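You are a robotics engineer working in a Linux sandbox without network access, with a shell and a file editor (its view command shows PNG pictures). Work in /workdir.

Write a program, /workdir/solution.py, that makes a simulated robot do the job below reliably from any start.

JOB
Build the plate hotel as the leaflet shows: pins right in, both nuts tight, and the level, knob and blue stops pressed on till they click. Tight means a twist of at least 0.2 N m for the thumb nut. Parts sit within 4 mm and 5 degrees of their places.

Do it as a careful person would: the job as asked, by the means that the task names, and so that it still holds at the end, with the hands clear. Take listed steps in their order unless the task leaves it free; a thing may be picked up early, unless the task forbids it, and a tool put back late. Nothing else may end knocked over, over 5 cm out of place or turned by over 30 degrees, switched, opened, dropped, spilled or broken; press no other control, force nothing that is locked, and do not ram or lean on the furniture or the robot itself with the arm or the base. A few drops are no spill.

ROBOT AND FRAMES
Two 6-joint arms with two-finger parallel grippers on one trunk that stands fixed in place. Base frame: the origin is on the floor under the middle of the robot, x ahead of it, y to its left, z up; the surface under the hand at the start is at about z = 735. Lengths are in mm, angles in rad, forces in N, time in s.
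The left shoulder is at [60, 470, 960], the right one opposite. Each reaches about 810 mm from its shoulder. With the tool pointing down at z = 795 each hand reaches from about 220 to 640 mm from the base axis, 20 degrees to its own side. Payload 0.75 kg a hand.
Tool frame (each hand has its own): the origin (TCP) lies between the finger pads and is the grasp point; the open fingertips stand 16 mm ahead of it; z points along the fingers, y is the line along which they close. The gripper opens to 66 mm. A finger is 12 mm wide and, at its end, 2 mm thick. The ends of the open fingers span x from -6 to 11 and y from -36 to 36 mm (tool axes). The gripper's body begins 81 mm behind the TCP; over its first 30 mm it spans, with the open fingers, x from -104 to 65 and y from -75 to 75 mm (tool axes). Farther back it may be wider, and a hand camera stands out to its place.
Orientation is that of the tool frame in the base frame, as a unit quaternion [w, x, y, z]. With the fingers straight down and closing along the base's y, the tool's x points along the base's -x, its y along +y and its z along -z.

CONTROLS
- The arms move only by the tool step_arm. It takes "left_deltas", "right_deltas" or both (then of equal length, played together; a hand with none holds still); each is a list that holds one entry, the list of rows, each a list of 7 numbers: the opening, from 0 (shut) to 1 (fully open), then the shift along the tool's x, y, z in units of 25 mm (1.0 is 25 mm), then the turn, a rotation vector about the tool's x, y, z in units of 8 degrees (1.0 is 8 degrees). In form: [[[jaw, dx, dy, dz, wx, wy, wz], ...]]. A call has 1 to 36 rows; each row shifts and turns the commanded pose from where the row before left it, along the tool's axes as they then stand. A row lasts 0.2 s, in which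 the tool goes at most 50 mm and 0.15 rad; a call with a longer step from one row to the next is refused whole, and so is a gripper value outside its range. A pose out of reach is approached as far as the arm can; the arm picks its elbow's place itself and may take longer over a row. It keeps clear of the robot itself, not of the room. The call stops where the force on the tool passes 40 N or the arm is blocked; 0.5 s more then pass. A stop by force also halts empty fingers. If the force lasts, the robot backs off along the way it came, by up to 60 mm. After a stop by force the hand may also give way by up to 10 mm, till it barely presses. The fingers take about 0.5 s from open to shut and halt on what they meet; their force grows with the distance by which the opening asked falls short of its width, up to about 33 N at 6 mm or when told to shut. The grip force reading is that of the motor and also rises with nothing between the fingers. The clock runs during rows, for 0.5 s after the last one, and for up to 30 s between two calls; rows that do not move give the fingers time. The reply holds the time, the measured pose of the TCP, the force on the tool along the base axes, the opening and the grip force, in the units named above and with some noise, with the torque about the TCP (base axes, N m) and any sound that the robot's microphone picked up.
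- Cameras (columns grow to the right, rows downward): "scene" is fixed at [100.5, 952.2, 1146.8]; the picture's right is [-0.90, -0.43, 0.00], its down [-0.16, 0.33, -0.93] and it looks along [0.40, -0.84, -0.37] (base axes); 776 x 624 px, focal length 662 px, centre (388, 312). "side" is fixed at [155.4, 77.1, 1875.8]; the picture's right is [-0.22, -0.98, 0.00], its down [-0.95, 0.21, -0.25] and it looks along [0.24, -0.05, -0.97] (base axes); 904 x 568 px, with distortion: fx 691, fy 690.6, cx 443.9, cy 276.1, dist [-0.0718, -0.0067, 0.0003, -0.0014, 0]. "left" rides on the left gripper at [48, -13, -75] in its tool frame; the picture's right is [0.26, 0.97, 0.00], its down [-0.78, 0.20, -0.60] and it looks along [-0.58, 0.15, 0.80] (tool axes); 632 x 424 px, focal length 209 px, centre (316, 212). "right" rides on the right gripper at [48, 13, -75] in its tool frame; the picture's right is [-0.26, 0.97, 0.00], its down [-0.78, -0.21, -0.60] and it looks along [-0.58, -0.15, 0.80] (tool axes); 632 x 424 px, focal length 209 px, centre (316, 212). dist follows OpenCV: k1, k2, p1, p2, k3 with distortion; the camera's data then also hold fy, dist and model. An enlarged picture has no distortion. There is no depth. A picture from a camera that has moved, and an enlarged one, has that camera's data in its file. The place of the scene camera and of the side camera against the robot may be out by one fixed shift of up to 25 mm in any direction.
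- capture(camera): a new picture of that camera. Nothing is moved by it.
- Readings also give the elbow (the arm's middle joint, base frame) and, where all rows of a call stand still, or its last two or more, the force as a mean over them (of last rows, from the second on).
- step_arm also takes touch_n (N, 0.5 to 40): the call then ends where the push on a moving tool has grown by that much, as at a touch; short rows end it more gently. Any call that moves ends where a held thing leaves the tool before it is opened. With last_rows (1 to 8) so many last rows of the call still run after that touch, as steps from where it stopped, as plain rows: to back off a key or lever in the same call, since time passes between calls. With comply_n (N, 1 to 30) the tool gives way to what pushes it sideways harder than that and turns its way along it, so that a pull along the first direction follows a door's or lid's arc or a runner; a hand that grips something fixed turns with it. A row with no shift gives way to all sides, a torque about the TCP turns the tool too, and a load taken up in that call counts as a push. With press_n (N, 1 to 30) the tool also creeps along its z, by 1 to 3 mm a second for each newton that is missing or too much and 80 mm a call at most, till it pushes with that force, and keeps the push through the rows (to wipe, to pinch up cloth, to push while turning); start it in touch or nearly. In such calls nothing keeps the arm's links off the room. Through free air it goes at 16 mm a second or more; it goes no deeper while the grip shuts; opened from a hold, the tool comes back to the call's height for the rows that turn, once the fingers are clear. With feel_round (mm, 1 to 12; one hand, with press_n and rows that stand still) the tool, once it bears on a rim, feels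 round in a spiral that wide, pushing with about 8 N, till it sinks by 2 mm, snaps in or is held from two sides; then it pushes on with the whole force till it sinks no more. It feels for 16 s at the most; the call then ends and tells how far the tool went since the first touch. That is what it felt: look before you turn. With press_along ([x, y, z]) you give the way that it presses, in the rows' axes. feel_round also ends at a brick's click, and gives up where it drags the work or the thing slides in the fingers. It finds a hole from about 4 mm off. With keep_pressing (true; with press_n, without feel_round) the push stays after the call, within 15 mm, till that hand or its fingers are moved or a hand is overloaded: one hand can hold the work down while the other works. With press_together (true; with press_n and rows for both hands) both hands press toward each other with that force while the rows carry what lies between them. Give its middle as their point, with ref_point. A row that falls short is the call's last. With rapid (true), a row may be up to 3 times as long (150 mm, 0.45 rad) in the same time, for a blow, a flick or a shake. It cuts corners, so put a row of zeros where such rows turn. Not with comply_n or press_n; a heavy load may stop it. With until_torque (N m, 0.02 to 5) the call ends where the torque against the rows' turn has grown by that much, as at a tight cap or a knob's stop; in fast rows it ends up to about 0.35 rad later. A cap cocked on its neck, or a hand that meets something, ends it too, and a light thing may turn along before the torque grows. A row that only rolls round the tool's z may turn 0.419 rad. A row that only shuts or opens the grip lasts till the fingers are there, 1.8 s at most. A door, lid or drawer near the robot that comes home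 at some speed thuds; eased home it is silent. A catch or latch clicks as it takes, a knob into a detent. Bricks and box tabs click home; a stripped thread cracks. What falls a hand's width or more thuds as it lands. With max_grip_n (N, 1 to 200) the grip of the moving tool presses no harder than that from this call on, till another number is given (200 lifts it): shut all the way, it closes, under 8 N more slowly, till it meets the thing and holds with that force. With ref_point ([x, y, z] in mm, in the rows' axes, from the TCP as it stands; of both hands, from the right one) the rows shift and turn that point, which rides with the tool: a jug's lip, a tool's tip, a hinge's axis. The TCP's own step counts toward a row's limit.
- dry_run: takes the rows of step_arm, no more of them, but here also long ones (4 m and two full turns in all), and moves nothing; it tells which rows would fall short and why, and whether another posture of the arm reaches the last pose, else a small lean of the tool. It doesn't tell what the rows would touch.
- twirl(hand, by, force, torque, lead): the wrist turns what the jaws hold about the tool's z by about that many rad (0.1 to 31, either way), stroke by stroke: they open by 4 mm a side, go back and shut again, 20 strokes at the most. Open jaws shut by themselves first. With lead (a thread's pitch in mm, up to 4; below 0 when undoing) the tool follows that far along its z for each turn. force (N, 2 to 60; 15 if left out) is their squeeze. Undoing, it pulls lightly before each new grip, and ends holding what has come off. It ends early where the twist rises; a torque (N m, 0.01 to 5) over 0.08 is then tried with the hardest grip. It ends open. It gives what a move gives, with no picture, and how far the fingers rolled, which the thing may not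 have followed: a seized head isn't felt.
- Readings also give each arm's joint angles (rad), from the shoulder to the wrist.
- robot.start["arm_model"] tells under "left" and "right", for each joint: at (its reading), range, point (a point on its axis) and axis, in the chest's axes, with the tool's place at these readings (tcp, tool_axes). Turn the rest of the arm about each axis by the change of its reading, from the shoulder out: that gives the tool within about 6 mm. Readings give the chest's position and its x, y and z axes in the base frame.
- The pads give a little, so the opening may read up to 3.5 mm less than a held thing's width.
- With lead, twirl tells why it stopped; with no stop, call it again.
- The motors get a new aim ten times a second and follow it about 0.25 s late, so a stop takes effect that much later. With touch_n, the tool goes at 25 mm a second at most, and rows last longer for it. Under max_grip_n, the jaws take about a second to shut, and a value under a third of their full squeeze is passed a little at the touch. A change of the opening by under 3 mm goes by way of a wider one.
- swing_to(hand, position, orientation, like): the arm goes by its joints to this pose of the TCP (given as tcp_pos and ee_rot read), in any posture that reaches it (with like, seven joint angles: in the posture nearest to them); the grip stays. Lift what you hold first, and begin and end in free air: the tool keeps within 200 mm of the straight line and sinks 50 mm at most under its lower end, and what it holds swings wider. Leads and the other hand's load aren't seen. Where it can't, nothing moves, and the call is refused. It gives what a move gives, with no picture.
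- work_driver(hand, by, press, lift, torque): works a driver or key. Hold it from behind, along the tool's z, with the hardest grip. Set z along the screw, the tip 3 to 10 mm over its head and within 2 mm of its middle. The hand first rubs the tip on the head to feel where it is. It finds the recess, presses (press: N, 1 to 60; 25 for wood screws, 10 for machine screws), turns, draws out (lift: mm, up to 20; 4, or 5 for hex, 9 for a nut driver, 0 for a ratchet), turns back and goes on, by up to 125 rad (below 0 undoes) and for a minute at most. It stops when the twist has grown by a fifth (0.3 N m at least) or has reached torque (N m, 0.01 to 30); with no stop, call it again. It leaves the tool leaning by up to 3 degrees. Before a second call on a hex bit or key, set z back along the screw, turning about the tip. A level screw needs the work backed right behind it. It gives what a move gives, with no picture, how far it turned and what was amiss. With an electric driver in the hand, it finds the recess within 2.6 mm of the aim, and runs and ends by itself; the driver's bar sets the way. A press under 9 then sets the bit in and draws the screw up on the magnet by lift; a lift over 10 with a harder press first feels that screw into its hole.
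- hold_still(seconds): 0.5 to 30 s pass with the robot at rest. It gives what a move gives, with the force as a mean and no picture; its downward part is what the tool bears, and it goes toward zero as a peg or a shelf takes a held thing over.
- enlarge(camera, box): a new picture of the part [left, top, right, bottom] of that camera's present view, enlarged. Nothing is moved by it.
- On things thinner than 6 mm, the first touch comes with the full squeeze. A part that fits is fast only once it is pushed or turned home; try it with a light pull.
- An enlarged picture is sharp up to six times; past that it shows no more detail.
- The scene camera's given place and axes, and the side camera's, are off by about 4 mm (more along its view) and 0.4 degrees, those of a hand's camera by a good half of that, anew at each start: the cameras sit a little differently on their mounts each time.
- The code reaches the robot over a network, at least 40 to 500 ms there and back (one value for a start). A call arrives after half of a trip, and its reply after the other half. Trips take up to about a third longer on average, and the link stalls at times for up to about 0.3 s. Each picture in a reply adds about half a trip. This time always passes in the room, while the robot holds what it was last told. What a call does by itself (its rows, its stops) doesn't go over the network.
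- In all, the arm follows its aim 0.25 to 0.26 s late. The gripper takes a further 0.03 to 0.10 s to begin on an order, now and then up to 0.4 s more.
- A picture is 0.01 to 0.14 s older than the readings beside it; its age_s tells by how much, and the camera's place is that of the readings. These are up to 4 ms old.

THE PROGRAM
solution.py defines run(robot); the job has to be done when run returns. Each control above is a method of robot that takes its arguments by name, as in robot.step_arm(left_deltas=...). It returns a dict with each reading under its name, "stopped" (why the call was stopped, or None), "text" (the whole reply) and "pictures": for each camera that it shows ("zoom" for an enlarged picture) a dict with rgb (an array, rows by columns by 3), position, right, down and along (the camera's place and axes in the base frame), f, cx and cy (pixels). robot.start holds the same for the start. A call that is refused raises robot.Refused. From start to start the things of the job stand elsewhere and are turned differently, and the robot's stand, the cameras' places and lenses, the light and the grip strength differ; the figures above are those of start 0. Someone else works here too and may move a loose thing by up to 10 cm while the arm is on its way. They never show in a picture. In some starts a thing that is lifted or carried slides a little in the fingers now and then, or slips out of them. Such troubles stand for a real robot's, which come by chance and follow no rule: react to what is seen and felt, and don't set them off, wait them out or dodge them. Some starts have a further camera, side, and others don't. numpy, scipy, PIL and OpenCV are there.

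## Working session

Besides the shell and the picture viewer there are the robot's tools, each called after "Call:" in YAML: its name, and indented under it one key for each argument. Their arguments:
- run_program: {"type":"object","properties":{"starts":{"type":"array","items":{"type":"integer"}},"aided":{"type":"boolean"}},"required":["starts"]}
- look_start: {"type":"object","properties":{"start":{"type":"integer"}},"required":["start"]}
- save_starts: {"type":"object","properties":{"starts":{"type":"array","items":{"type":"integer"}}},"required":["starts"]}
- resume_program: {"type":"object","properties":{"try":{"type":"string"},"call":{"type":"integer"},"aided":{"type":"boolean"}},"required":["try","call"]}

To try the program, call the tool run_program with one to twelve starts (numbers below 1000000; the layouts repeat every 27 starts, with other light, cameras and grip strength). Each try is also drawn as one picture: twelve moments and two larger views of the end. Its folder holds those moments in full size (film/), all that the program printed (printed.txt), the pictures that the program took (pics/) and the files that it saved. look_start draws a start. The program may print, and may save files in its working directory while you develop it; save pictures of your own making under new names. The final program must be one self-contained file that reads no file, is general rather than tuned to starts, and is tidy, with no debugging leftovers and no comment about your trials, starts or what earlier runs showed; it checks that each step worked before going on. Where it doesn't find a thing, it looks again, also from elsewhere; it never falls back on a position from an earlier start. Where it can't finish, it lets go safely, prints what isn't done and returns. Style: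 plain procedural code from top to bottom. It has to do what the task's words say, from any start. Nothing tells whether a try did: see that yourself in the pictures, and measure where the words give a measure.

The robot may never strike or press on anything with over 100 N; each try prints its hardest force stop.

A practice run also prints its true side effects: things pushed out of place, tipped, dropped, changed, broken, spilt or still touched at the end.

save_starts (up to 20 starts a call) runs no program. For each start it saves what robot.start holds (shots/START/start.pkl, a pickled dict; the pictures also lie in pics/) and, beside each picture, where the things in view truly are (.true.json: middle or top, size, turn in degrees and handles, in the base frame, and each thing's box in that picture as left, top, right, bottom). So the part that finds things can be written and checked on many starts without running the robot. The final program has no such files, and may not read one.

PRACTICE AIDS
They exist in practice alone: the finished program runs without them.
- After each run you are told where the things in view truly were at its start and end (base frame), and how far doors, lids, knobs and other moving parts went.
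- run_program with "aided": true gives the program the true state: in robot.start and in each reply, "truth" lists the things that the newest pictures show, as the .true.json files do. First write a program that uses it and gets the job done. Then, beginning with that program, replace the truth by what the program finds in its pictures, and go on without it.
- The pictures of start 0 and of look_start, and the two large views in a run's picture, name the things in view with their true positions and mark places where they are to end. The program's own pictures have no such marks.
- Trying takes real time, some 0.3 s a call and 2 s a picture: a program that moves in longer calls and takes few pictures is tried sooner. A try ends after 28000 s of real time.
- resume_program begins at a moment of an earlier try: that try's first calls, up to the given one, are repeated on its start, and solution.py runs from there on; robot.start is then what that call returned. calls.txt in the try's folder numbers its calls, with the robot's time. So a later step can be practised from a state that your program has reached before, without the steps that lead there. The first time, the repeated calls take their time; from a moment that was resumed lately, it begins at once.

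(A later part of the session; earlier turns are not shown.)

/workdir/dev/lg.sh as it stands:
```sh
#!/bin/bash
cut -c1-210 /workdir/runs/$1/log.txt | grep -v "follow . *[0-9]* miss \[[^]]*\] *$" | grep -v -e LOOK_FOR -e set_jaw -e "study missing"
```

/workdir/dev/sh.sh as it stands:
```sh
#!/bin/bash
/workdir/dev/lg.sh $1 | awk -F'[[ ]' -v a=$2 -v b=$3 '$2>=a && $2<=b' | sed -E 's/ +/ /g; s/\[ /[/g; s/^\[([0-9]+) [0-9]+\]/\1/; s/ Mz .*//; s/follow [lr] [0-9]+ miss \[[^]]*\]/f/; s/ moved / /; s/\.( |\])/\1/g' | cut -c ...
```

```bash
cd /workdir && bash dev/sh.sh 035_start31 1082 1170 | cut -c1-125; bash dev/sh.sh 035_start34 1055 1101 | cut -c1-125
```

```text
1082 see post True [0.3 -0.1 0.1] 0.5 n 235 0.94/309/1 0.94/308/2 0.94/308/0
1082 PLAN level@[496 523] left -> [394 106 748] | pick lean 8 az 6 cam low c 0.0+0.0 | put lean 8 az -86 cam low c 0.0+0.9 | 
1086 see level True [-0.5 -1.3 -0.4] 0.1 n 70 0.89/85/2 0.90/85/1 0.89/85/0
1091 GRASP True
1094 see level True [0.4 0 -0 ] 0.4 n 51 0.94/72/1 0.96/72/0 0.96/72/0
1094 TAKE True
1095 f off [-1.1 1.8 34.8] rot [0.1 -0.1 0 ] w 24.6 F [-3 4 -0]
1095 CARRY True
1097 see level True [-0 0.1 0 ] 0.1 n 51 0.96/76/0 0.96/76/0 0.96/76/0
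1097 see foot True [-0.3 -0.6 0.4] 0.2 n 155 0.92/167/3 0.92/169/3 0.91/173/5
1098 f off [0.8 1.2 19 ] rot [-0.1 0.4 0.2] w 24.6 F [1 -1 3]
1100 see level True [-0 0 0] 0.1 n 51 0.92/75/0 0.92/75/0 0.94/76/0
1100 see foot True [0.1 0.1 0.2] 0.2 n 144 0.92/161/2 0.94/162/1 0.93/163/2
1101 f off [-0.5 0.5 12 ] rot [-0.2 -0.3 -0.1] w 24.6 F [1 -1 2]
1102 f off [-0.1 -1.8 7.7] rot [0.1 -0.1 -0.1] w 24.6 F [-1 2 1]
1103 f off [-1.1 0.8 8.1] rot [-0 -0.1 0.2] w 24.6 F [-3 3 0]
1104 f off [1 -0.2 7.8] rot [0.2 0.3 -0.1] w 24.6 F [-1 1 2]
1105 bear_on True w 24.6 off [1 0.4 1.8] rot [0 0.4 0.1] w 24.6 F [-1 0 4]
1107 see level True [0 0 0] 0.1 n 29 0.86/61/0 0.86/61/0 0.86/61/0
1107 see foot True [0.6 -0 -0.2] 0.3 n 136 0.93/138/8 0.92/140/5 0.96/144/3
1108 bear_on True w 24.6 off [0.2 0.3 0.9] rot [-0.1 0.2 0 ] w 24.6 F [-4 6 6]
1109 press True w 24.6 off [0.1 0.2 0.8] rot [-0.2 0.3 0.2] w 24.6 F [0 -0 9]
1110 press True w 24.6 off [0.1 0.3 0.7] rot [-0.4 0.2 0.3] w 24.6 F [1 -1 17]
1111 press True w 24.6 off [0.1 0.4 0.6] rot [-0.4 0.2 0.3] w 24.6 F [1 -2 26]
1112 press True w 24.6 off [0 0.4 0.2] rot [-0.6 0.2 0.3] w 24.6 F [0 -1 28]
1113 press True w 24.5 off [-0 0.5 -1.5] rot [-1 0.2 0 ] w 24.5 F [4 -5 27]
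1114 relax None w 24.5 off [-0 0.5 -1.6] rot [-0.9 0.2 0.2] w 24.5 F [0 -0 -1]
1116 see level True [-0 -0.3 2.4] 0.4 n 27 0.48/23/1 0.90/62/4 0.90/63/1
1116 see foot True [-0.3 -0.3 0.3] 0.1 n 136 0.93/142/1 0.92/142/1 0.93/144/1
1116 PUSH_HOME False
1117 reply ['heard: pop']
1117 f off [0.7 -0.8 17.1] rot [-0.3 0.1 0.1] w 24.5 F [-0 -1 -4]
1119 see level True [-0 0 0.1] 0.3 n 51 0.98/76/1 0.96/76/1 0.96/76/0
1119 see foot True [-0.1 0.1 0.4] 0.1 n 143 0.94/156/2 0.96/158/2 0.95/159/3
1120 f off [-0.7 0.7 12.6] rot [0.3 -0.1 -0.1] w 24.5 F [-4 4 1]
1121 f off [0.7 1.5 10.5] rot [-0.2 0.3 -0 ] w 24.5 F [0 -1 2]
1122 f off [0.7 -0.1 9.5] rot [-0.1 0.1 -0 ] w 24.5 F [0 -1 1]
1123 bear_on True w 24.5 off [0.3 0.1 1.7] rot [-0.1 -0 -0 ] w 24.5 F [-0 -0 4]
1125 see level True [0 0 0] 0.1 n 30 0.87/62/0 0.84/62/0 0.90/63/0
1125 see foot True [0.1 -0.2 0.2] 0.1 n 136 0.96/144/1 0.96/144/1 0.96/144/0
1126 bear_on True w 24.5 off [0.1 0.3 0.4] rot [-0 -0.1 -0.1] w 24.5 F [0 1 8]
1127 press True w 24.5 off [-0 0.3 0.4] rot [-0.1 -0.1 -0 ] w 24.5 F [2 -3 12]
1128 press True w 24.5 off [-0 0.3 0.4] rot [-0.3 -0.2 0.1] w 24.5 F [3 -3 20]
1129 press True w 24.5 off [0 0.3 0.2] rot [-0.4 -0.3 0.2] w 24.5 F [4 -4 25]
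1130 press True w 24.4 off [-0.1 0.4 -0.1] rot [-0.7 -0.5 0.3] w 24.4 F [5 -5 27]
1131 press True w 24.4 off [-0.3 0.4 -0.8] rot [-1 -0.6 0.3] w 24.4 F [5 -6 29]
1132 reply ['heard: pop']
1132 relax None w 24.4 off [-0.7 -0.1 -0.6] rot [-0.9 -0.7 0.4] w 24.4 F [0 0 -2]
1134 see level True [-0 -0.3 1.4] 0.5 n 31 0.77/60/34 0.87/61/2 0.77/61/1
1134 see foot True [0.1 -0.1 0.2] 0.0 n 136 0.89/125/0 0.90/127/0 0.90/126/0
1134 PUSH_HOME False
1134 INSERT True
1138 see level True [-0.2 0.1 0.2] 0.3 n 44 0.91/69/1 0.93/69/1 0.95/70/0
1141 see level True [0 0.3 0.1] 0.1 n 43 0.93/68/1 0.93/68/1 0.91/69/0
1144 reply ['heard: snap']
1144 GRASP True
1145 bear_on True w 24.4 off [-0.2 0.6 0.3] rot [0.1 0.1 0.1] w 24.4 F [-7 8 7]
1146 press True w 24.4 off [-0.1 0.6 0.3] rot [-0 0.1 -0.1] w 24.4 F [-1 -0 15]
1147 press True w 24.4 off [-0.1 0.7 0.2] rot [-0.2 0.2 -0.1] w 24.4 F [0 -1 22]
1148 press True w 24.4 off [-0.1 0.8 0.1] rot [-0.4 0.2 -0.4] w 24.4 F [0 -1 26]
1149 press True w 24.4 off [-0.2 0.4 -0.6] rot [-0.6 -0 -0.7] w 24.4 F [2 -3 28]
1150 press True w 24.5 off [-0.6 0.1 -2.7] rot [-0.8 -0.1 -0.8] w 24.5 F [2 -4 28]
1151 relax None w 24.5 off [-0.6 0.1 -2.8] rot [-0.8 -0.1 -0.9] w 24.5 F [-2 2 1]
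1153 see level True [-0 -1.7 2.6] 0.2 n 27 0.78/58/24 0.83/60/6 0.87/62/1
1153 see foot True [-0.2 0.6 -1.6] 0.1 n 151 0.86/134/8 0.87/134/7 0.85/132/5
1153 PUSH_HOME False
1154 reply ['heard: pop']
1154 f off [0.5 1 16.2] rot [-0 0.2 -0.4] w 24.2 F [2 -2 -2]
1156 see level True [-0 0.2 0.4] 0.3 n 48 0.88/73/4 0.94/74/2 0.94/74/0
1156 see foot True [0 0.2 -0.1] 0.1 n 140 0.94/155/2 0.92/155/2 0.91/156/3
1157 f off [0.3 0.4 14.2] rot [-0.1 -0 0.1] w 24.2 F [-1 -0 2]
1158 f off [0 0.2 10.9] rot [-0.1 -0 0.2] w 24.2 F [1 0 1]
1159 f off [-0 -0.7 8.2] rot [0.1 0 -0.1] w 24.2 F [-4 3 2]
1160 bear_on True w 24.2 off [0.6 1 1 ] rot [-0.2 0.1 -0.1] w 24.2 F [-3 3 2]
1162 see level True [-0 0.1 0.1] 0.1 n 26 0.88/59/1 0.89/60/1 0.89/61/0
1162 see foot True [0.3 -0.4 0.2] 0.1 n 133 0.96/135/1 0.97/136/1 0.98/138/1
1163 reply ['heard: snap']
1163 bear_on True w 24.2 off [0.2 0.3 0.2] rot [-0 0 -0.1] w 24.2 F [-7 7 5]
1164 relax None w 24.2 off [0.1 0.2 0.3] rot [-0 0 -0.2] w 24.2 F [0 -2 -2]
1166 see level True [-0 0 0.1] 0.1 n 25 0.80/58/0 0.85/59/0 0.86/60/0
1166 see foot True [-0 -0 -0.1] 0.0 n 135 0.95/140/0 0.94/139/0 0.94/140/0
1166 PUSH_HOME True
1166 INSERT True
1170 see level True [0 0.1 0.4] 0.1 n 43 0.93/69/1 0.93/69/1 0.96/70/0
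1170 PRESS_IN_AGAIN None
1170 PLAN target@[666 -487] right -> [393 -167 793] | pick lean 15 az -30 cam low c 0.0+0.0 | put lean 15 az 89 cam low c 0.0
1055 see post True [0.5 -0 0.5] 0.5 n 257 0.89/321/1 0.89/321/3 0.69/243/7
1055 PLAN level@[619 523] left -> [396 106 748] | pick lean 38 az 80 cam top c 0.3+0.0 | put lean 37 az -104 cam top c 0.1+0.
1059 see level True [-0.1 -3.6 -1.1] 1.5 n 70 0.91/83/7 0.91/83/4 0.91/83/1
1064 GRASP True
1067 see level True [-0.2 -0.7 0.2] 0.2 n 37 0.92/64/1 1.00/63/1 1.00/62/0
1067 TAKE True
1068 f off [-1.1 -2.2 33.8] rot [0.3 -0.5 -0.4] w 24.0 F [-3 1 2]
1068 CARRY True
1070 see level True [0.1 0.1 0 ] 0.1 n 37 0.97/66/1 0.97/66/0 0.95/66/0
1070 see foot True [0.4 1.4 -0.6] 0.1 n 82 0.96/82/1 0.96/82/1 0.96/82/0
1071 f off [0.9 0.3 15.8] rot [0 -0.1 -0.4] w 24.0 F [-3 3 2]
1073 see level True [0 0 0] 0.1 n 37 0.95/65/0 0.95/65/0 0.92/65/0
1073 see foot True [0.5 -0 0.3] 0.1 n 72 0.97/75/1 0.97/75/1 0.99/76/1
1074 f off [1.2 0.5 11.6] rot [-0.1 0.6 0.3] w 24.0 F [1 -0 2]
1075 f off [-1.7 0.2 8.3] rot [0.1 -0.3 0.2] w 24.0 F [-3 2 2]
1076 f off [1 0.5 8.7] rot [-0.2 -0.2 -0.1] w 24.0 F [-3 1 2]
1077 f off [-0.2 -1.6 6.9] rot [0 0.1 -0.2] w 24.0 F [1 -0 0]
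1078 bear_on True w 24.0 off [0.5 0.1 2 ] rot [0.3 0.4 0.1] w 24.0 F [-3 2 2]
1080 see level True [0 -0 0] 0.2 n 26 0.88/55/0 0.86/56/0 0.97/60/0
1080 see foot True [0 -0.1 0.2] 0.1 n 82 0.88/74/1 0.88/74/1 0.89/73/1
1081 reply ['heard: snap']
1081 bear_on True w 24.0 off [0.7 0.2 0.8] rot [0.1 0.3 0.3] w 24.0 F [-3 2 8]
1082 reply ['heard: pop']
1082 relax None w 24.0 off [1 0.7 1.4] rot [0.3 0.4 0.5] w 24.0 F [1 -1 -1]
1084 see level True [-0 0 0] 0.2 n 26 0.88/55/1 0.85/56/1 0.82/57/0
1084 see foot True [-0 0 -0.1] 0.0 n 77 0.96/77/0 0.95/76/0 0.96/77/0
1084 PUSH_HOME False
1085 f off [-0.7 0 17.1] rot [0.3 -0 0.1] w 24.0 F [3 -2 -4]
1087 see level True [0 0.1 0 ] 0.1 n 37 0.97/65/1 0.97/65/0 0.97/65/0
1087 see foot True [-0.3 0.3 0 ] 0.1 n 69 0.99/69/1 1.00/70/1 1.00/72/1
1088 f off [0.7 0.8 14.7] rot [-0.3 0.4 -0.1] w 24.1 F [0 -0 2]
1089 f off [-0.4 0.6 10.7] rot [0 -0.1 0.2] w 24.1 F [-1 2 1]
1090 f off [0.3 -0.3 9.4] rot [-0.2 -0 -0.3] w 24.1 F [-2 1 2]
1091 reply ['heard: snap']
1091 bear_on True w 24.1 off [1 0.4 1.6] rot [0.1 -0.1 0.1] w 24.1 F [-3 1 4]
1093 see level True [0 0.2 -0 ] 0.2 n 27 0.78/54/3 0.90/57/0 0.84/58/0
1093 see foot True [0.6 -0.1 -0.1] 0.2 n 78 0.90/71/3 0.93/73/1 0.93/74/0
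1094 bear_on True w 24.1 off [0.9 0.1 1 ] rot [0.2 0.1 0.2] w 24.1 F [-4 5 6]
1095 relax None w 24.1 off [0.8 0.1 1 ] rot [0.4 -0.1 0.3] w 24.1 F [0 -1 1]
1097 see level True [0 0 0] 0.3 n 27 0.89/56/1 0.93/58/0 0.91/60/0
1097 see foot True [-0.2 -0 -0.1] 0.0 n 83 0.92/72/1 0.92/72/0 0.92/72/0
1097 PUSH_HOME True
1097 INSERT True
1101 see level True [0 -0 0.2] 0.3 n 44 0.89/68/0 0.84/66/1 0.89/69/0
1101 PLAN target@[478 -499] right -> [396 -166 793] | pick lean 7 az -147 cam low c 0.0+0.0 | put lean 7 az 90 cam low c 0.0+
```

```bash
cd /workdir && cat > dev/snaps.py <<'E'
import sys,re,glob
for d in sys.argv[2:]:
  for f in sorted(glob.glob(f'/workdir/runs/{d}/log.txt')):
    out=None;snd=''
    for l in open(f):
        m=re.search(r'\[(\d+).*PLAN (\w+)@.*?\] (\w+) -> \[(.*?)\].*put lean (\S+) az (\S+)',l)
        if m or 'CHECKPOINT' in l and 'end' in l:
            if out and len(out)>1: print(' '.join(out)[:230])
            out=[f'{f.split("/")[-2][1:].replace("_start","/"):>6s} {m[1]:>4s} {m[2]:5s}{m[3][0]} {m[5]:>2s}'] if m and m[2] in sys.argv[1] and float(m[4].split()[2])>745 else None
        elif out:
            m=re.search(r'heard: ([^\']*)',l)
            if m: snd+=m[1].upper()
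            m=re.search(r'(follow|bear_on|press|relax|set_jaw|GRASP).*?(off \[(.*?)\].*F \[(.*?)\])?( Mz.*)?$',l)
            if m and (snd or m[1] in('bear_on','press','relax') and m[2]):
                out.append(m[1][0]+(f'{float(m[3].split()[2]):.1f}/{float(m[4].split()[2]):.0f}' if m[2] else '')+snd);snd=''
E
python dev/snaps.py level '03[0-5]_*' '02[6-9]_*'; python dev/snaps.py knob '03[0-5]_*' | cut -c1-120;  python dev/snaps.py stop '035_*' | cut -c1-120
```

```text
 30/12  971 levell 37 b1.3/2 b-0.2/5 p-3.4/4SNAP r-3.6/0
 30/16 1064 levell 37 b0.6/2 b-0.3/2 p-2.7/3 p-3.9/13SNAP r-3.6/-3
 31/26  979 levell 37 b-0.1/3 b-1.6/-4 p-1.8/9 p-1.9/17 p-1.9/22 p-1.7/30 p-1.7/35 r-1.1/-0 b1.6/6 b1.3/8 p-1.6/5 p-1.7/17 p-1.8/21 p-1.9/28 p-1.9/32 r-1.7/-2 b2.6/8 b2.4/8 p2.2/12 p1.7/16 p0.1/22 p-1.3/1 p-1.5/33 r-1.3/1 b1.1/6 b
 31/26 1224 levell 45 b2.7/11 b2.4/14 p2.5/14 p2.5/18 p2.5/24 p2.5/27 p2.4/36 r2.5/1 b2.6/8 b2.3/11 p2.3/13 p2.2/18 p2.2/24 p2.2/27 p2.2/34 r2.3/2 b2.8/12 b2.4/1 p2.4/11 p2.4/17 p2.3/22 p2.4/27 p2.3/33 r2.4/1 b3.1/7 r3.0/-1 b2.5/1
 31/27 1096 levell 37 b1.6/4 b1.2/5 p-3.2/4SNAP r-3.9/-1
 31/36  973 levell 37 b1.5/5 b1.1/5 p-3.3/5SNAP r-3.5/-2
 31/38 1309 levell 37 b-1.2/3 b-3.8/-3SNAP r-3.3/2POP f15.5/-3POP b1.5/6 b0.9/8 p-3.3/3SNAP r-3.5/-2
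 33/17  208 levell 38 f37.0/2THUD
 35/29 1101 levell 37 b1.4/4 b0.0/9SNAP r0.1/-0
 35/31 1082 levell  8 b1.8/4 b0.9/6 p0.8/9 p0.7/17 p0.6/26 p0.2/28 p-1.5/27 r-1.6/-1 f17.1/-4POP b1.7/4 b0.4/8 p0.4/12 p0.4/20 p0.2/25 p-0.1/27 p-0.8/29 r-0.6/-2POP sSNAP b0.3/7 p0.3/15 p0.2/22 p0.1/26 p-0.6/28 p-2.7/28 r-2.8/1 f1
 35/34 1055 levell 37 b2.0/2 b0.8/8SNAP r1.4/-1POP b1.6/4SNAP b1.0/6 r1.0/1
 35/35 1452 levell 37 b0.8/5SNAP b0.8/11 r0.8/3
 35/37  937 levell 37 b0.8/3SNAP b0.8/6 r0.9/-3
 35/40 1087 levell 45 b0.9/9 r0.8/5
 35/40 1109 levell 52 b0.1/2SNAP b-0.4/6 r-0.3/2
  28/5  897 levell 37 b3.4/10SNAP r3.5/0 f17.2/-4POP b3.3/14SNAP r3.5/3 f5.3/-6POP b3.5/11SNAP r3.5/-1 f15.0/-4POP b3.4/10SNAP r3.5/3 f5.5/-4POP b3.7/9SNAP r3.7/-0 f16.4/-4POP b3.7/12SNAP r3.9/2 f10.6/-3POP b7.7/14 r7.0/1 b3.4/9SN
  28/5 1045 levell 45 b1.0/2 b0.3/10SNAP r0.4/2
  28/7  899 levell 37 b4.2/10SNAP r4.3/-2 f16.5/-4POP b4.3/11SNAP r4.3/1 f6.9/-7POP b4.4/17SNAP r4.5/4 f12.3/-4POP b4.3/10SNAP r4.4/-2 f13.6/-3POP b4.3/14SNAP r4.4/2 f14.1/-3POP b4.3/10SNAP r4.3/2 f11.0/-2POP b3.5/12SNAP r3.5/2 f1
  30/0 1014 knob l 37 b6.3/2 b1.4/6 p0.7/9SNAP r0.8/-4 b0.5/6 p0.3/-2 r0.5/1 b-1.6/-6 p-1.4/-7 r-1.6/-4
 30/11  801 knob l 37 b10.7/4 r10.4/-0 b10.6/2 r10.8/2 b0.3/4SNAP r0.2/2 b-1.4/-4 p-0.5/-7 r-1.2/-3 b-1.8/3 p-0.8/-6 r-1
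 30/12  580 knob l 45 b4.2/1 b1.6/6 p0.7/11SNAP r0.5/4 b-2.0/0 p-1.2/1 r-1.7/0 b-0.9/0 p-0.0/-5 r0.1/-2
 30/15  766 knob l 45 b10.5/6 r9.8/-2 b10.1/5 r9.3/1 b0.6/3SNAP r0.7/-2 b-1.7/3 p-1.7/-3 r-2.0/2 b-1.4/2 p-0.7/-4 r-0.8/
 30/16  544 knob l 45 b5.2/2 b2.4/1 p1.0/11SNAP r1.3/-2 b-1.9/-2 p-1.7/-3 r-2.0/-1 b-1.3/1 p-0.9/-6 r-1.4/-2
 30/18  517 knob l 30 b4.2/0 b1.4/5 p0.4/13SNAP r0.5/-5 b-2.4/-3 p-1.5/-6 r-1.8/-1 b-1.7/3 p-1.5/-2 r-2.4/0
 30/19  744 knob l 45 b7.0/2 b1.8/4 p0.4/12SNAP r0.8/-1 b-0.7/1 p0.1/-7 r-0.4/-3 b-1.7/-5 p-1.1/-2 r-0.6/-1
 30/20  899 knob l 45 b5.9/0 b1.9/2 p0.7/10SNAP r0.9/-1 b-1.3/-5 p-0.8/-8 r-1.3/-2 b-0.7/-4 p0.2/-6 r-0.3/-1
 30/21  638 knob l 30 b3.9/-0 b0.2/8SNAP r0.2/2 b-1.9/-3 p-0.8/-3 r-1.5/-2 b-2.0/-4 p-1.9/-3 r-1.7/-2
 30/24  515 knob l 30 b12.3/7 r16.9/-2 b3.8/2 b0.3/10SNAP r0.3/2 b-2.5/-4 p-2.0/-4 r-1.9/-1 b-1.3/2 p-1.2/-3 r-1.6/0
 30/25  534 knob l 45 b7.5/2 b1.5/3 p0.5/11SNAP r0.8/-4 b-0.6/-3 p-0.5/-5 r-0.6/-1 b-1.3/-1 p-1.0/-2 r-0.9/-0
  30/9  540 knob l 45 b10.1/3 r9.0/-1 b10.2/4 r9.7/-2 b0.5/3SNAP r0.5/3 b-1.1/2 p-1.1/-3 r-1.3/0 b-0.3/-3 p0.1/-5 r-0.0/
 31/22  584 knob l 45 b6.5/2 b1.9/1 p0.5/11SNAP r0.6/1 b-1.8/-1 p-1.5/-3 r-1.3/1 b-1.4/0 p-0.8/-4 r-2.1/-1
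 31/26  519 knob l 30 b3.9/1 b1.5/5 p0.1/14SNAP r0.3/-3 b-2.3/-0 p-1.2/-2 r-1.1/-1 b-0.6/0 p-0.4/-6 r-0.6/-1
 31/27  742 knob l 45 b6.7/2 b1.5/4 p0.0/12SNAP r0.1/2 b-0.4/1 p0.1/-5 r-0.1/-2 b-3.0/-2 p-2.9/-3 r-2.9/-0
 31/28  600 knob l 29 b7.7/0 b4.7/2 p0.0/4SNAP r0.0/-6 b-1.5/-5 p-1.2/-8 r-1.4/-4 b-0.7/-5 p-0.1/-6 r-0.5/-2
 31/36  584 knob l 45 b5.7/2 b1.6/6 p0.6/13SNAP r0.7/-1 b-0.4/0 p-0.5/-7 r-0.7/-1 b-1.2/0 p-1.3/-7 r-1.1/-1
 31/38  906 knob l 45 b11.5/5 r11.7/0 b10.7/3 r10.6/0 b1.4/3 p0.6/15SNAP r0.5/2 b-2.5/-2 p-0.6/-6 r-0.2/-4 b-1.5/-4 p-0.
 31/42  786 knob l 45 b10.4/6 r9.5/-1 b12.6/4 r13.1/-1 b7.9/-1 sTHUD
 34/29  552 knob l 45 b11.0/3 r10.2/0 b6.7/2 b0.9/5SNAP r0.9/-2 b-2.2/-4 p-0.1/-6 r-0.2/-1 b-1.8/-2 p-1.8/-1 r-2.0/3
 35/29  605 knob l 45 b12.6/9 r13.8/0 b8.8/-0 b2.8/2 p1.2/12SNAP r1.1/-4 b-2.5/-0 p-1.0/-0 r-1.4/1 b-1.4/-4 p-1.0/-5 r-1
 35/31  594 knob l 45 b7.7/1 b1.8/2 p0.4/11SNAP r0.6/-3 b-1.5/-1 p-1.3/-1 r-1.2/0 b-0.7/-4 p-0.5/-8 r-0.8/-2
 35/34  592 knob l 45 f40.6/-1THUD
 35/34  611 knob r 38 b7.6/1 b1.7/3 p0.4/11SNAP r0.4/-4 b-0.7/3 p-0.3/-3 r-0.4/-2
 35/35  595 knob l 45 b5.3/2 b1.6/4 p0.6/13SNAP r0.6/3 b-0.2/2 p-0.1/-5 r-0.2/1 b-1.3/-3 p-1.1/-3 r-0.6/-2
 35/37  524 knob l 45 b8.3/1 b1.5/2 p0.7/13SNAP r0.8/-2 b-2.0/-3 p-1.3/-3 r-0.2/-1
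 35/40  635 knob l 45 b10.3/2 r9.8/-3 b9.5/2 r9.4/-3 b5.9/1 b1.0/5 p-0.1/12SNAP r0.3/-1 b0.2/1 p0.8/-7 r0.2/-1 b-1.6/-1 
 35/29  769 stop r  2 b5.2/2 b0.4/3 p-2.3/5SNAP r-1.6/0
 35/29  801 stop l  1 b2.4/1 b-0.1/3 p-4.0/9SNAP r-2.4/2
 35/29  957 stop l  7 b2.9/2 b0.5/4 p-4.1/10SNAP r-3.3/4
 35/29  989 stop r 15 b4.2/2 b-0.5/3 p-2.5/5SNAP r-1.4/1
 35/31  767 stop l  1 f38.4/-0THUD
 35/31  788 stop l 15 b4.2/2 b-0.5/4 p-4.4/8SNAP r-4.0/2
 35/31  820 stop r  7 b3.9/2 b-1.4/4SNAP r-1.9/2
 35/31  996 stop r 23 b4.2/3 b-0.3/4 p-3.6/8SNAP r-2.6/4
 35/34  752 stop r  2 b4.8/2 b-0.3/4 p-3.3/6SNAP r-2.9/2
 35/34  783 stop l  1 b5.9/4 b0.6/3 p-3.0/7SNAP r-1.8/2
 35/34  932 stop l 23 fTHUD
 35/34  951 stop l 30 b4.0/0 b0.5/3 p-4.0/8SNAP r-2.4/2
 35/34  982 stop r 44 b7.0/3 b1.6/2 b-0.9/4SNAP r-1.0/1
 35/35  759 stop r  2 b3.9/2 b-0.3/3 p-3.4/8SNAP r-2.6/4
 35/35 1041 stop l  2 b10.7/15 r12.0/8 b5.2/18THUD f13.5/1THUD, THUD b3.1/-0 b-1.0/5SNAP r-1.0/3
 35/35 1269 stop r 24 b2.4/2 b-1.1/4SNAP r-1.1/1
 35/37  639 stop r  2 b4.1/2 b-0.9/4SNAP r-1.0/2
 35/37  690 stop l  2 b4.4/2 b0.4/4 p-2.8/7SNAP r-2.6/2
 35/37  827 stop l  2 b6.9/2 b0.5/2 p-2.6/6SNAP r-1.1/-1
 35/37  858 stop r 24 b3.7/1 b-0.9/3SNAP r-1.1/2
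 35/40  821 stop l 16 b2.6/1 b-1.6/4 p-4.2/6SNAP r-2.8/2
 35/40  852 stop r 30 b4.0/2 b0.1/4 p-3.1/7SNAP r-2.7/2
 35/40  974 stop l 30 b4.4/2 b-0.3/4 p-3.9/7SNAP r-2.9/3
 35/40 1005 stop r 47 b3.9/1 b-0.1/4SNAP r-0.1/-0
```

```bash
cd /workdir; ls; wc -l src/*; ls dev; ls runs | tail -20
```

```text
data
dev
pics
runs
shots
solution.py
src
start0
v
    88 src/a_base.py
   144 src/b_shape.py
   138 src/c_parts.py
   160 src/d_fit.py
   111 src/e_track.py
   190 src/f_arm.py
   183 src/g_plan.py
   143 src/h_look.py
   267 src/i_find.py
   252 src/j_grip.py
   395 src/k_work.py
    76 src/l_nut.py
   139 src/m_site.py
    91 src/z_run.py
  2377 total
allplan.sh
build.py
dims.py
dims2.py
draw.py
dumps.py
err3.pkl
errfit.py
ev.sh
extra.py
geo1.py
geo2.py
geo3.py
harness.py
kin0.py
lag.py
lg.sh
load.py
mk.sh
models0.py
mont.py
mv.py
obs_hand.pkl
ortho.py
ov.py
plan_pic.py
plot.py
pm.py
replay.py
seq.py
sh.sh
snaps.py
stat.py
sub.py
t_col.py
t_fall.py
t_fall2.py
t_find.py
t_plan.py
t_way.py
top.py
tp.py
x_drop.py
x_drop2.py
x_drop3.py
x_survey.py
033_start23
033_start3
033_start5
033_start9
034_start29
034_start31
034_start33
034_start34
034_start35
034_start37
034_start40
034_start41
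035_start29
035_start31
035_start33
035_start34
035_start35
035_start37
035_start40
035_start41
```

```bash
cd /workdir; cat src/k_work.py
```

```text
# ---------------------------------------------------------------- keeping track of things that stray

def play_of(thing):
    """The covariance by which the thing may stray without being noticed."""
    if thing.parent is None:
        return spread_at(upright_frame(thing), [1.5, 1.5, 0.05, 0.001, 0.001, 0.015])
    if any(thing.parent is arm.tool for arm in room.arms):
        return spread_at(inv(thing.local) @ shift(PAD), [1.5, 0.1, 1.5, 0.006, 0.06, 0.006])
    spread = [0.3, 0.4, 0.2, 0.015, 0.008, 0.012] if thing.kind == "upright" else [0.4, 0.4, 0.6, 0.015, 0.015, 0.015]
    return spread_at(shift(leading_end(thing.kind)), spread)


def stray(thing, scale):
    """Lets the thing stray by so many times its play: from where it was, or about its home if it has one."""
    kept = 1
    if thing.built and thing.home is not None:
        kept = np.sqrt(max(1 - scale ** 2, 0))
        thing.local = blend(thing.home, thing.local, kept)
    loosen(thing, play_of(thing) * scale ** 2, kept)


def belief():
    return room.cov.copy(), [t.local for t in room.things]


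def believe(state):
    room.cov = state[0].copy()
    for thing, local in zip(room.things, state[1]):
        thing.local = local


def follow_up(arm, pictures, thing, least=0.6):
    """Observes a thing that may have strayed, and takes it to have strayed no more than it must."""
    before, fits = belief(), []
    for scale in (0.08, 1, 3.5):
        for loose in [t for t in room.things if rides_on(thing, t)]:
            stray(loose, scale)
        fit = fit_thing(arm, pictures, thing, thorough=scale > 1)
        fit.state = belief()
        believe(before)
        if fit.count < 12 and scale < 1:
            return None
        if fit.match >= least and fit.surprise < 25:
            fits.append(fit)
    for fit in fits:
        if fit.score + 4 > 0.96 * max(other.score for other in fits):
            believe(fit.state)
            correct(fit.H, fit.S, fit.change, fit.cov)
            return True
    return False


def lies_reversed(arm, pictures, thing):
    """Whether a loose thing fits the pictures better end for end; if so, that is taken in."""
    long = thing.kind in ("nest", "upright", "pin")
    if thing.parent is not None or not (long or (thing.fallen and thing.kind in ("stop", "level"))):
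        return False
    before, fits, middle = belief(), [], shift(middle_of(thing.shape))
    for angle in 0, pi:
        flip = rot_z(angle) if thing.kind in ("nest", "pin") else rot_y(angle)
        set_on_table(thing, place(thing) @ middle @ pose(flip) @ inv(middle), 12 if long else 2)
        fits.append((fit_thing(arm, pictures, thing, thorough=long), belief()))
        believe(before)
    (straight, _), (fit, state) = fits
    if fit.match < 0.75 or (fit.match < straight.match + 0.07 if long else fit.proof < straight.proof + 4):
        return False
    believe(state)
    correct(fit.H, fit.S, fit.change, fit.cov)
    return True


def look_at(arm, thing, margin=12):
    """Whether the thing shows about where and how it is believed to be; None if that is out of sight."""
    pictures = look_over(arm, apply(place(thing), skin_of(thing.shape)), margin)
    return follow_up(arm, pictures, thing) and not lies_reversed(arm, pictures, thing)


def search_round(arm, thing, point):
    """Looks for a missing thing that may have fallen from this point."""
    thing.fallen = thing.kind != "foot" and thing.shape is not TARGET_IN_HOLDER
    for distance, leans, across in (370, (0, 15, 30), EY), (370, (0, 15, 30), EX), (300, (45, 60), None):
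        if thing in room.missing and go_and_view(arm, (*point[:2], TABLE), distance, leans, across):
            study(arm, (*point[:2], 320))


def look_again(arm, thing):
    """Looks for a thing that has just been missed: where it was, then on the table round that."""
    middle = centre_of(thing)
    for distance, leans in (200, (0, 15, 30, 45)), (330, (0, 15, 30)), (260, (30, 45)):
        if go_and_view(arm, middle, distance, leans):
            if thing in room.things and look_at(arm, thing):
                return
            if not thing.built and thing in room.things:
                lose(thing)
            if (thing in room.missing and find_in_view(arm, shoot_clear_half(arm), thing, (*middle[:2], 170))
                    and make_sure(arm, thing)):
                return
    if thing in room.things:
        lose(thing)
    search_round(arm, thing, middle)


# ---------------------------------------------------------------- taking a part

def steer(arm, goal, point=PAD, tolerance=0.7, tries=3):
    """Brings the tool to the goal, till this point of it is within the tolerance."""
    for _ in range(tries):
        if norm(apply(goal, point) - apply(place(arm.tool), point)) > tolerance and not glide(arm, goal):
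            return False
    return True


def holds(arm, width):
    return max(width - 5, 1.2) < arm.width < width + 4


def reach_for(arm, thing, grip, width, approach):
    """Comes by these joint angles and shuts the fingers on the thing. Backs away and looks if that fails."""
    arm.jaw = min(width + SPARE, OPEN)
    if not travel(arm, approach):
        return False
    seen = look_at(arm, thing)
    if seen or (seen is None and thing.fallen):
        goal = place(thing) @ grip
        if glide(arm, goal @ shift(0, 0, -12), 14) and steer(arm, goal, PAD, 1.2):
            set_jaw(arm, 0)
            if holds(arm, width):
                return True
        let_go(arm, width)
        if look_at(arm, thing):
            return False
    look_again(arm, thing)
    return False


def let_go(arm, width):
    """Opens the fingers, leaves what they held where it is and backs away."""
    set_jaw(arm, min(width + SPARE - 2, OPEN))
    T = place(arm.tool)
    return any(glide(arm, shift(0, 0, up) @ T @ shift(0, 0, -back))
               for back, up in ((50, 0), (30, 0), (20, 20), (0, 25)))


def grasp(plan, approach):
    """Grips the part where it is; the fingers centre and square it between them."""
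    arm, part, grip = plan.arm, plan.part, plan.pick.squared
    park(other_arm(arm))
    if not reach_for(arm, part, plan.pick.grip, plan.width, approach):
        return False
    if part.shape is TARGET_IN_HOLDER:
        add_thing("holder", None, place(part))
        part.shape = KINDS["target"].shape
    hand_over(part, arm.tool)
    part.built, part.local = False, part.local @ plan.pick.grip @ inv(grip)
    pads = inv(part.local) @ shift(PAD)
    loosen(part, spread_at(pads, [0.3, 2.5, 0.3, 0.04, 0.01, 0.06]))
    measure(part, arm.tool, inv(grip), spread_at(pads, [30, 0.15, 30, 0.006, 1, 0.006]))
    return True


def take(plan):
    """Grips and lifts the part. One that is then held, but not seen where it should be, is put back."""
    if not grasp(plan, plan.pick.path[1]):
        return False
    arm, part, low = plan.arm, plan.part, place(plan.arm.tool)
    glide(arm, shift(plan.pick.poses[2][:3, 3] - plan.pick.poses[0][:3, 3]) @ low)
    if look_at(arm, part, 8):
        return True
    set_jaw(arm, 0, 3)
    if part.kind == "target" or not holds(arm, plan.width) or look_at(arm, part, 8) is not False:
        return True
    glide(arm, low)
    hand_over(part, None)
    let_go(arm, plan.width)
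    look_again(arm, part)
    return False


# ---------------------------------------------------------------- fitting a part

SNAP_FITS = "knob", "stop", "level"


def tool_at(plan, offset):
    """The tool's pose that holds the part at this offset from its seat."""
    return seat_pose(plan.seat) @ shift(offset) @ plan.put.symmetry @ inv(plan.part.local @ plan.pick.symmetry)


def offset_of(plan):
    """Where the part's leading end is, from where it belongs."""
    tip = leading_end(plan.part.kind)
    return apply(inv(seat_pose(plan.seat)) @ place(plan.part), tip) - tip


def still_out(plan):
    return -offset_of(plan) @ plan.seat.way


def way_in_hand(plan):
    return (inv(place(plan.arm.tool)) @ seat_pose(plan.seat))[:3, :3] @ plan.seat.way


def has_snapped():
    return max(room.heard.rfind("snap"), room.heard.rfind("click")) > room.heard.rfind("pop")


def has_entered(plan):
    inside = still_out(plan) < plan.seat.depth - 3 and norm(np.cross(offset_of(plan), plan.seat.way)) < 6
    return inside or (plan.seat.kind in SNAP_FITS and has_snapped())


def is_home(plan):
    """Whether the part is right in and square; a long one must not be turned aside either."""
    kind, way = plan.seat.kind, plan.seat.way
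    tilt = turn_vector(inv(seat_pose(plan.seat) @ plan.put.symmetry @ inv(plan.pick.symmetry)) @ place(plan.part))
    aside = {"nest": 2.3, "upright": 6, "bar": 6, "post": 6, "target": 6}.get(kind, 360)
    return (norm(offset_of(plan)) < 4 and still_out(plan) < 2.5
            and norm(np.cross(tilt, way)) < radians(6) and abs(tilt @ way) < radians(aside))


def look_at_fit(plan):
    """Looks at the part's leading end and at the mouth of its seat. False if either isn't there."""
    arm, part, seat = plan.arm, plan.part, plan.seat
    tip = leading_end(part.kind)
    points = [apply(place(part), tip), apply(seat_pose(seat), tip - seat.depth * seat.way)]
    pictures = look_over(arm, points, np.clip(norm(part.shape.hi - part.shape.lo) / 1.5, 22, 34))
    return False not in [follow_up(arm, pictures, thing) for thing in (part, seat.parent)]


def search_pattern(way):
    """Offsets across the way, from the middle outward."""
    a, b = [axis for axis in np.eye(3) if axis @ way == 0]
    rings = (0, 3), (1.2, 5), (2.3, 4)
    return [r * (a * cos(2.4 * k + r) + b * sin(2.4 * k + r)) for r, count in rings for k in range(count)]


def sink_to_mouth(plan, aside):
    """Brings the part just short of the mouth in short steps, so that no joint turns back."""
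    seat, corrections = plan.seat, 0
    for _ in range(6):
        above = still_out(plan) - seat.depth
        corrections += above < 4.5
        if corrections > 2 or (corrections and norm(np.cross(offset_of(plan) - aside, seat.way)) < 0.7):
            break
        height = min(above - 0.3, max(3.5, 0.55 * above))
        glide(plan.arm, tool_at(plan, aside - seat.way * (seat.depth + height)))


def enter(plan, aside, feel):
    """Tries to bring the part's leading end into the mouth of its seat, if need be by feel.

    Returns by how much it drifted aside on the way.
    """
    arm, seat, drift = plan.arm, plan.seat, np.zeros(3)
    glide(arm, tool_at(plan, aside - seat.way * (seat.depth + 11)))
    look_at_fit(plan)
    sink_to_mouth(plan, aside)
    if holds(arm, plan.width):
        bear_on(arm, line_to(arm, tool_at(plan, aside - seat.way * (seat.depth - 6.5)), 2.5) or [arm.q])
        if not has_entered(plan):
            drift = np.cross(seat.way, np.cross(offset_of(plan) - aside, seat.way))
            relax(arm)
            if feel:
                command(arm, [arm.aim], press_n=3, feel_round=3, press_along=way_in_hand(plan).tolist())
                stand_easy(arm)
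        look_at_fit(plan)
    return drift


def push_home(plan):
    """Slides the entered part to the end of its way and presses it there, a snap fit till it clicks."""
    arm, seat = plan.arm, plan.seat
    snaps = seat.kind in SNAP_FITS
    bear_on(arm, line_to(arm, tool_at(plan, seat.way * 2), 5) or [arm.q])
    for newtons in (8, 13, 18, 23, 27) if snaps else (seat.force,):
        if not (snaps and has_snapped()):
            force = way_in_hand(plan) * newtons
            press(arm, np.r_[force, np.cross(PAD, force)])
    relax(arm)
    look_at_fit(plan)
    return has_snapped() if snaps else is_home(plan)


def can_go_on(plan):
    """Whether the part is still held, and so that the hand can bring it home."""
    q = joints_for(plan.arm, tool_at(plan, 2 * plan.seat.way))
    return (holds(plan.arm, plan.width) and q is not None
            and gap(arm_bodies(plan.arm, q, plan.width)[2:4], all_but([plan.part]), 2) >= 2)


def insert(plan):
    """Brings the held part home from the stage, or from where it already is; else takes it back to the stage.

    A snap fit that is in but has twice not clicked is left there, to be gripped anew.
    """
    arm, seat, room.heard = plan.arm, plan.seat, ""
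    drift, pushes = np.zeros(3), 0
    for count, aside in enumerate(search_pattern(seat.way)):
        if can_go_on(plan) and (count or not has_entered(plan)):
            feel = count in (5, 9) and len(KINDS[seat.kind].turns) == 24
            drift = enter(plan, aside - 0.6 * np.clip(drift, -2, 2), feel)
        if not can_go_on(plan):
            break
        pushes += has_entered(plan)
        if has_entered(plan) and (push_home(plan) or (pushes > 1 and is_home(plan))):
            return True
    if holds(arm, plan.width):
        for step in seat.way * min(still_out(plan) - seat.depth - 8, 0), seat.stage + seat.way * (seat.depth + 8):
            glide(arm, shift(seat_pose(seat)[:3, :3] @ step) @ place(arm.tool))
    return False


def carry(plan):
    """Takes the held part to the stage of its seat."""
    for _ in range(3):
        stage = joints_for(plan.arm, tool_at(plan, plan.seat.stage))
        if holds(plan.arm, plan.width) and stage is not None and travel(plan.arm, stage):
            return holds(plan.arm, plan.width)
    return False


def release(plan):
    """Leaves the part in its seat, and looks whether it stays there."""
    arm, part, seat = plan.arm, plan.part, plan.seat
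    hand_over(part, seat.parent)
    part.built, part.plan = seat.parent is not None, plan
    home = seat.home @ plan.put.symmetry @ inv(plan.pick.symmetry)
    if part.built:
        part.home = None if part.kind == "nut" else home
        loosen(part, play_of(part))
        measure(part, seat.parent, home, play_of(part))
    else:
        set_on_table(part, shift(*part.local[:2, 3] - home[:2, 3], 0) @ home, 3)
    let_go(arm, plan.width)
    part.fast = part.kind in SNAP_FITS and has_snapped()
    if not look_at(arm, part):
        look_again(arm, part)


def set_down(plan):
    """Lowers the held part onto its spot on the table."""
    arm, way = plan.arm, plan.seat.way
    look_at(arm, plan.part, 8)
    steer(arm, tool_at(plan, -4 * way))
    bear_on(arm, line_to(arm, tool_at(plan, 3 * way), 3) or [arm.q])
    relax(arm)
    release(plan)


def give_up(plan):
    """Gets rid of a part that did not go in: puts it on the table, or looks where it has fallen."""
    arm, part = plan.arm, plan.part
    if holds(arm, plan.width):
        room.letdowns += [plan.pick.poses[0], plan.put.poses[0]]
        held = Record(**{**vars(plan), "grip": inv(part.local @ plan.pick.symmetry), "total": 0})
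        obstacles = gather(surroundings(arm))
        downs = filter(None, (with_put(held, spot, obstacles, 3) for spot in free_spots(part)))
        for down in itertools.islice(downs, 8):
            if holds(arm, plan.width) and carry(down):
                return set_down(down)
    hand_over(part, None)
    lose(part)
    let_go(arm, plan.width)
    search_round(arm, part, centre_of(part))


def fit_in(plan):
    """Inserts the held part and lets go of it. One that slips there may have stayed in the seat."""
    if insert(plan) or not holds(plan.arm, plan.width):
        release(plan)
    else:
        give_up(plan)


def move_part(plan):
    """Takes a part to its seat, or to a spot on the table."""
    if not take(plan):
        room.letdowns.append(plan.pick.poses[0])
    elif not carry(plan):
        give_up(plan)
    elif plan.seat.parent is None:
        set_down(plan)
    elif look_at_fit(plan) or look_at_fit(plan):
        fit_in(plan)
    else:
        give_up(plan)
        look_again(plan.arm, things_of("foot")[0])


def press_in_again(part):
    """Grips a part that is in its seat and pushes it home once more."""
    plan = part.plan
    approach = joints_for(plan.arm, place(part) @ plan.pick.grip @ shift(0, 0, -50))
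    if approach is not None and grasp(plan, approach):
        fit_in(plan)
```

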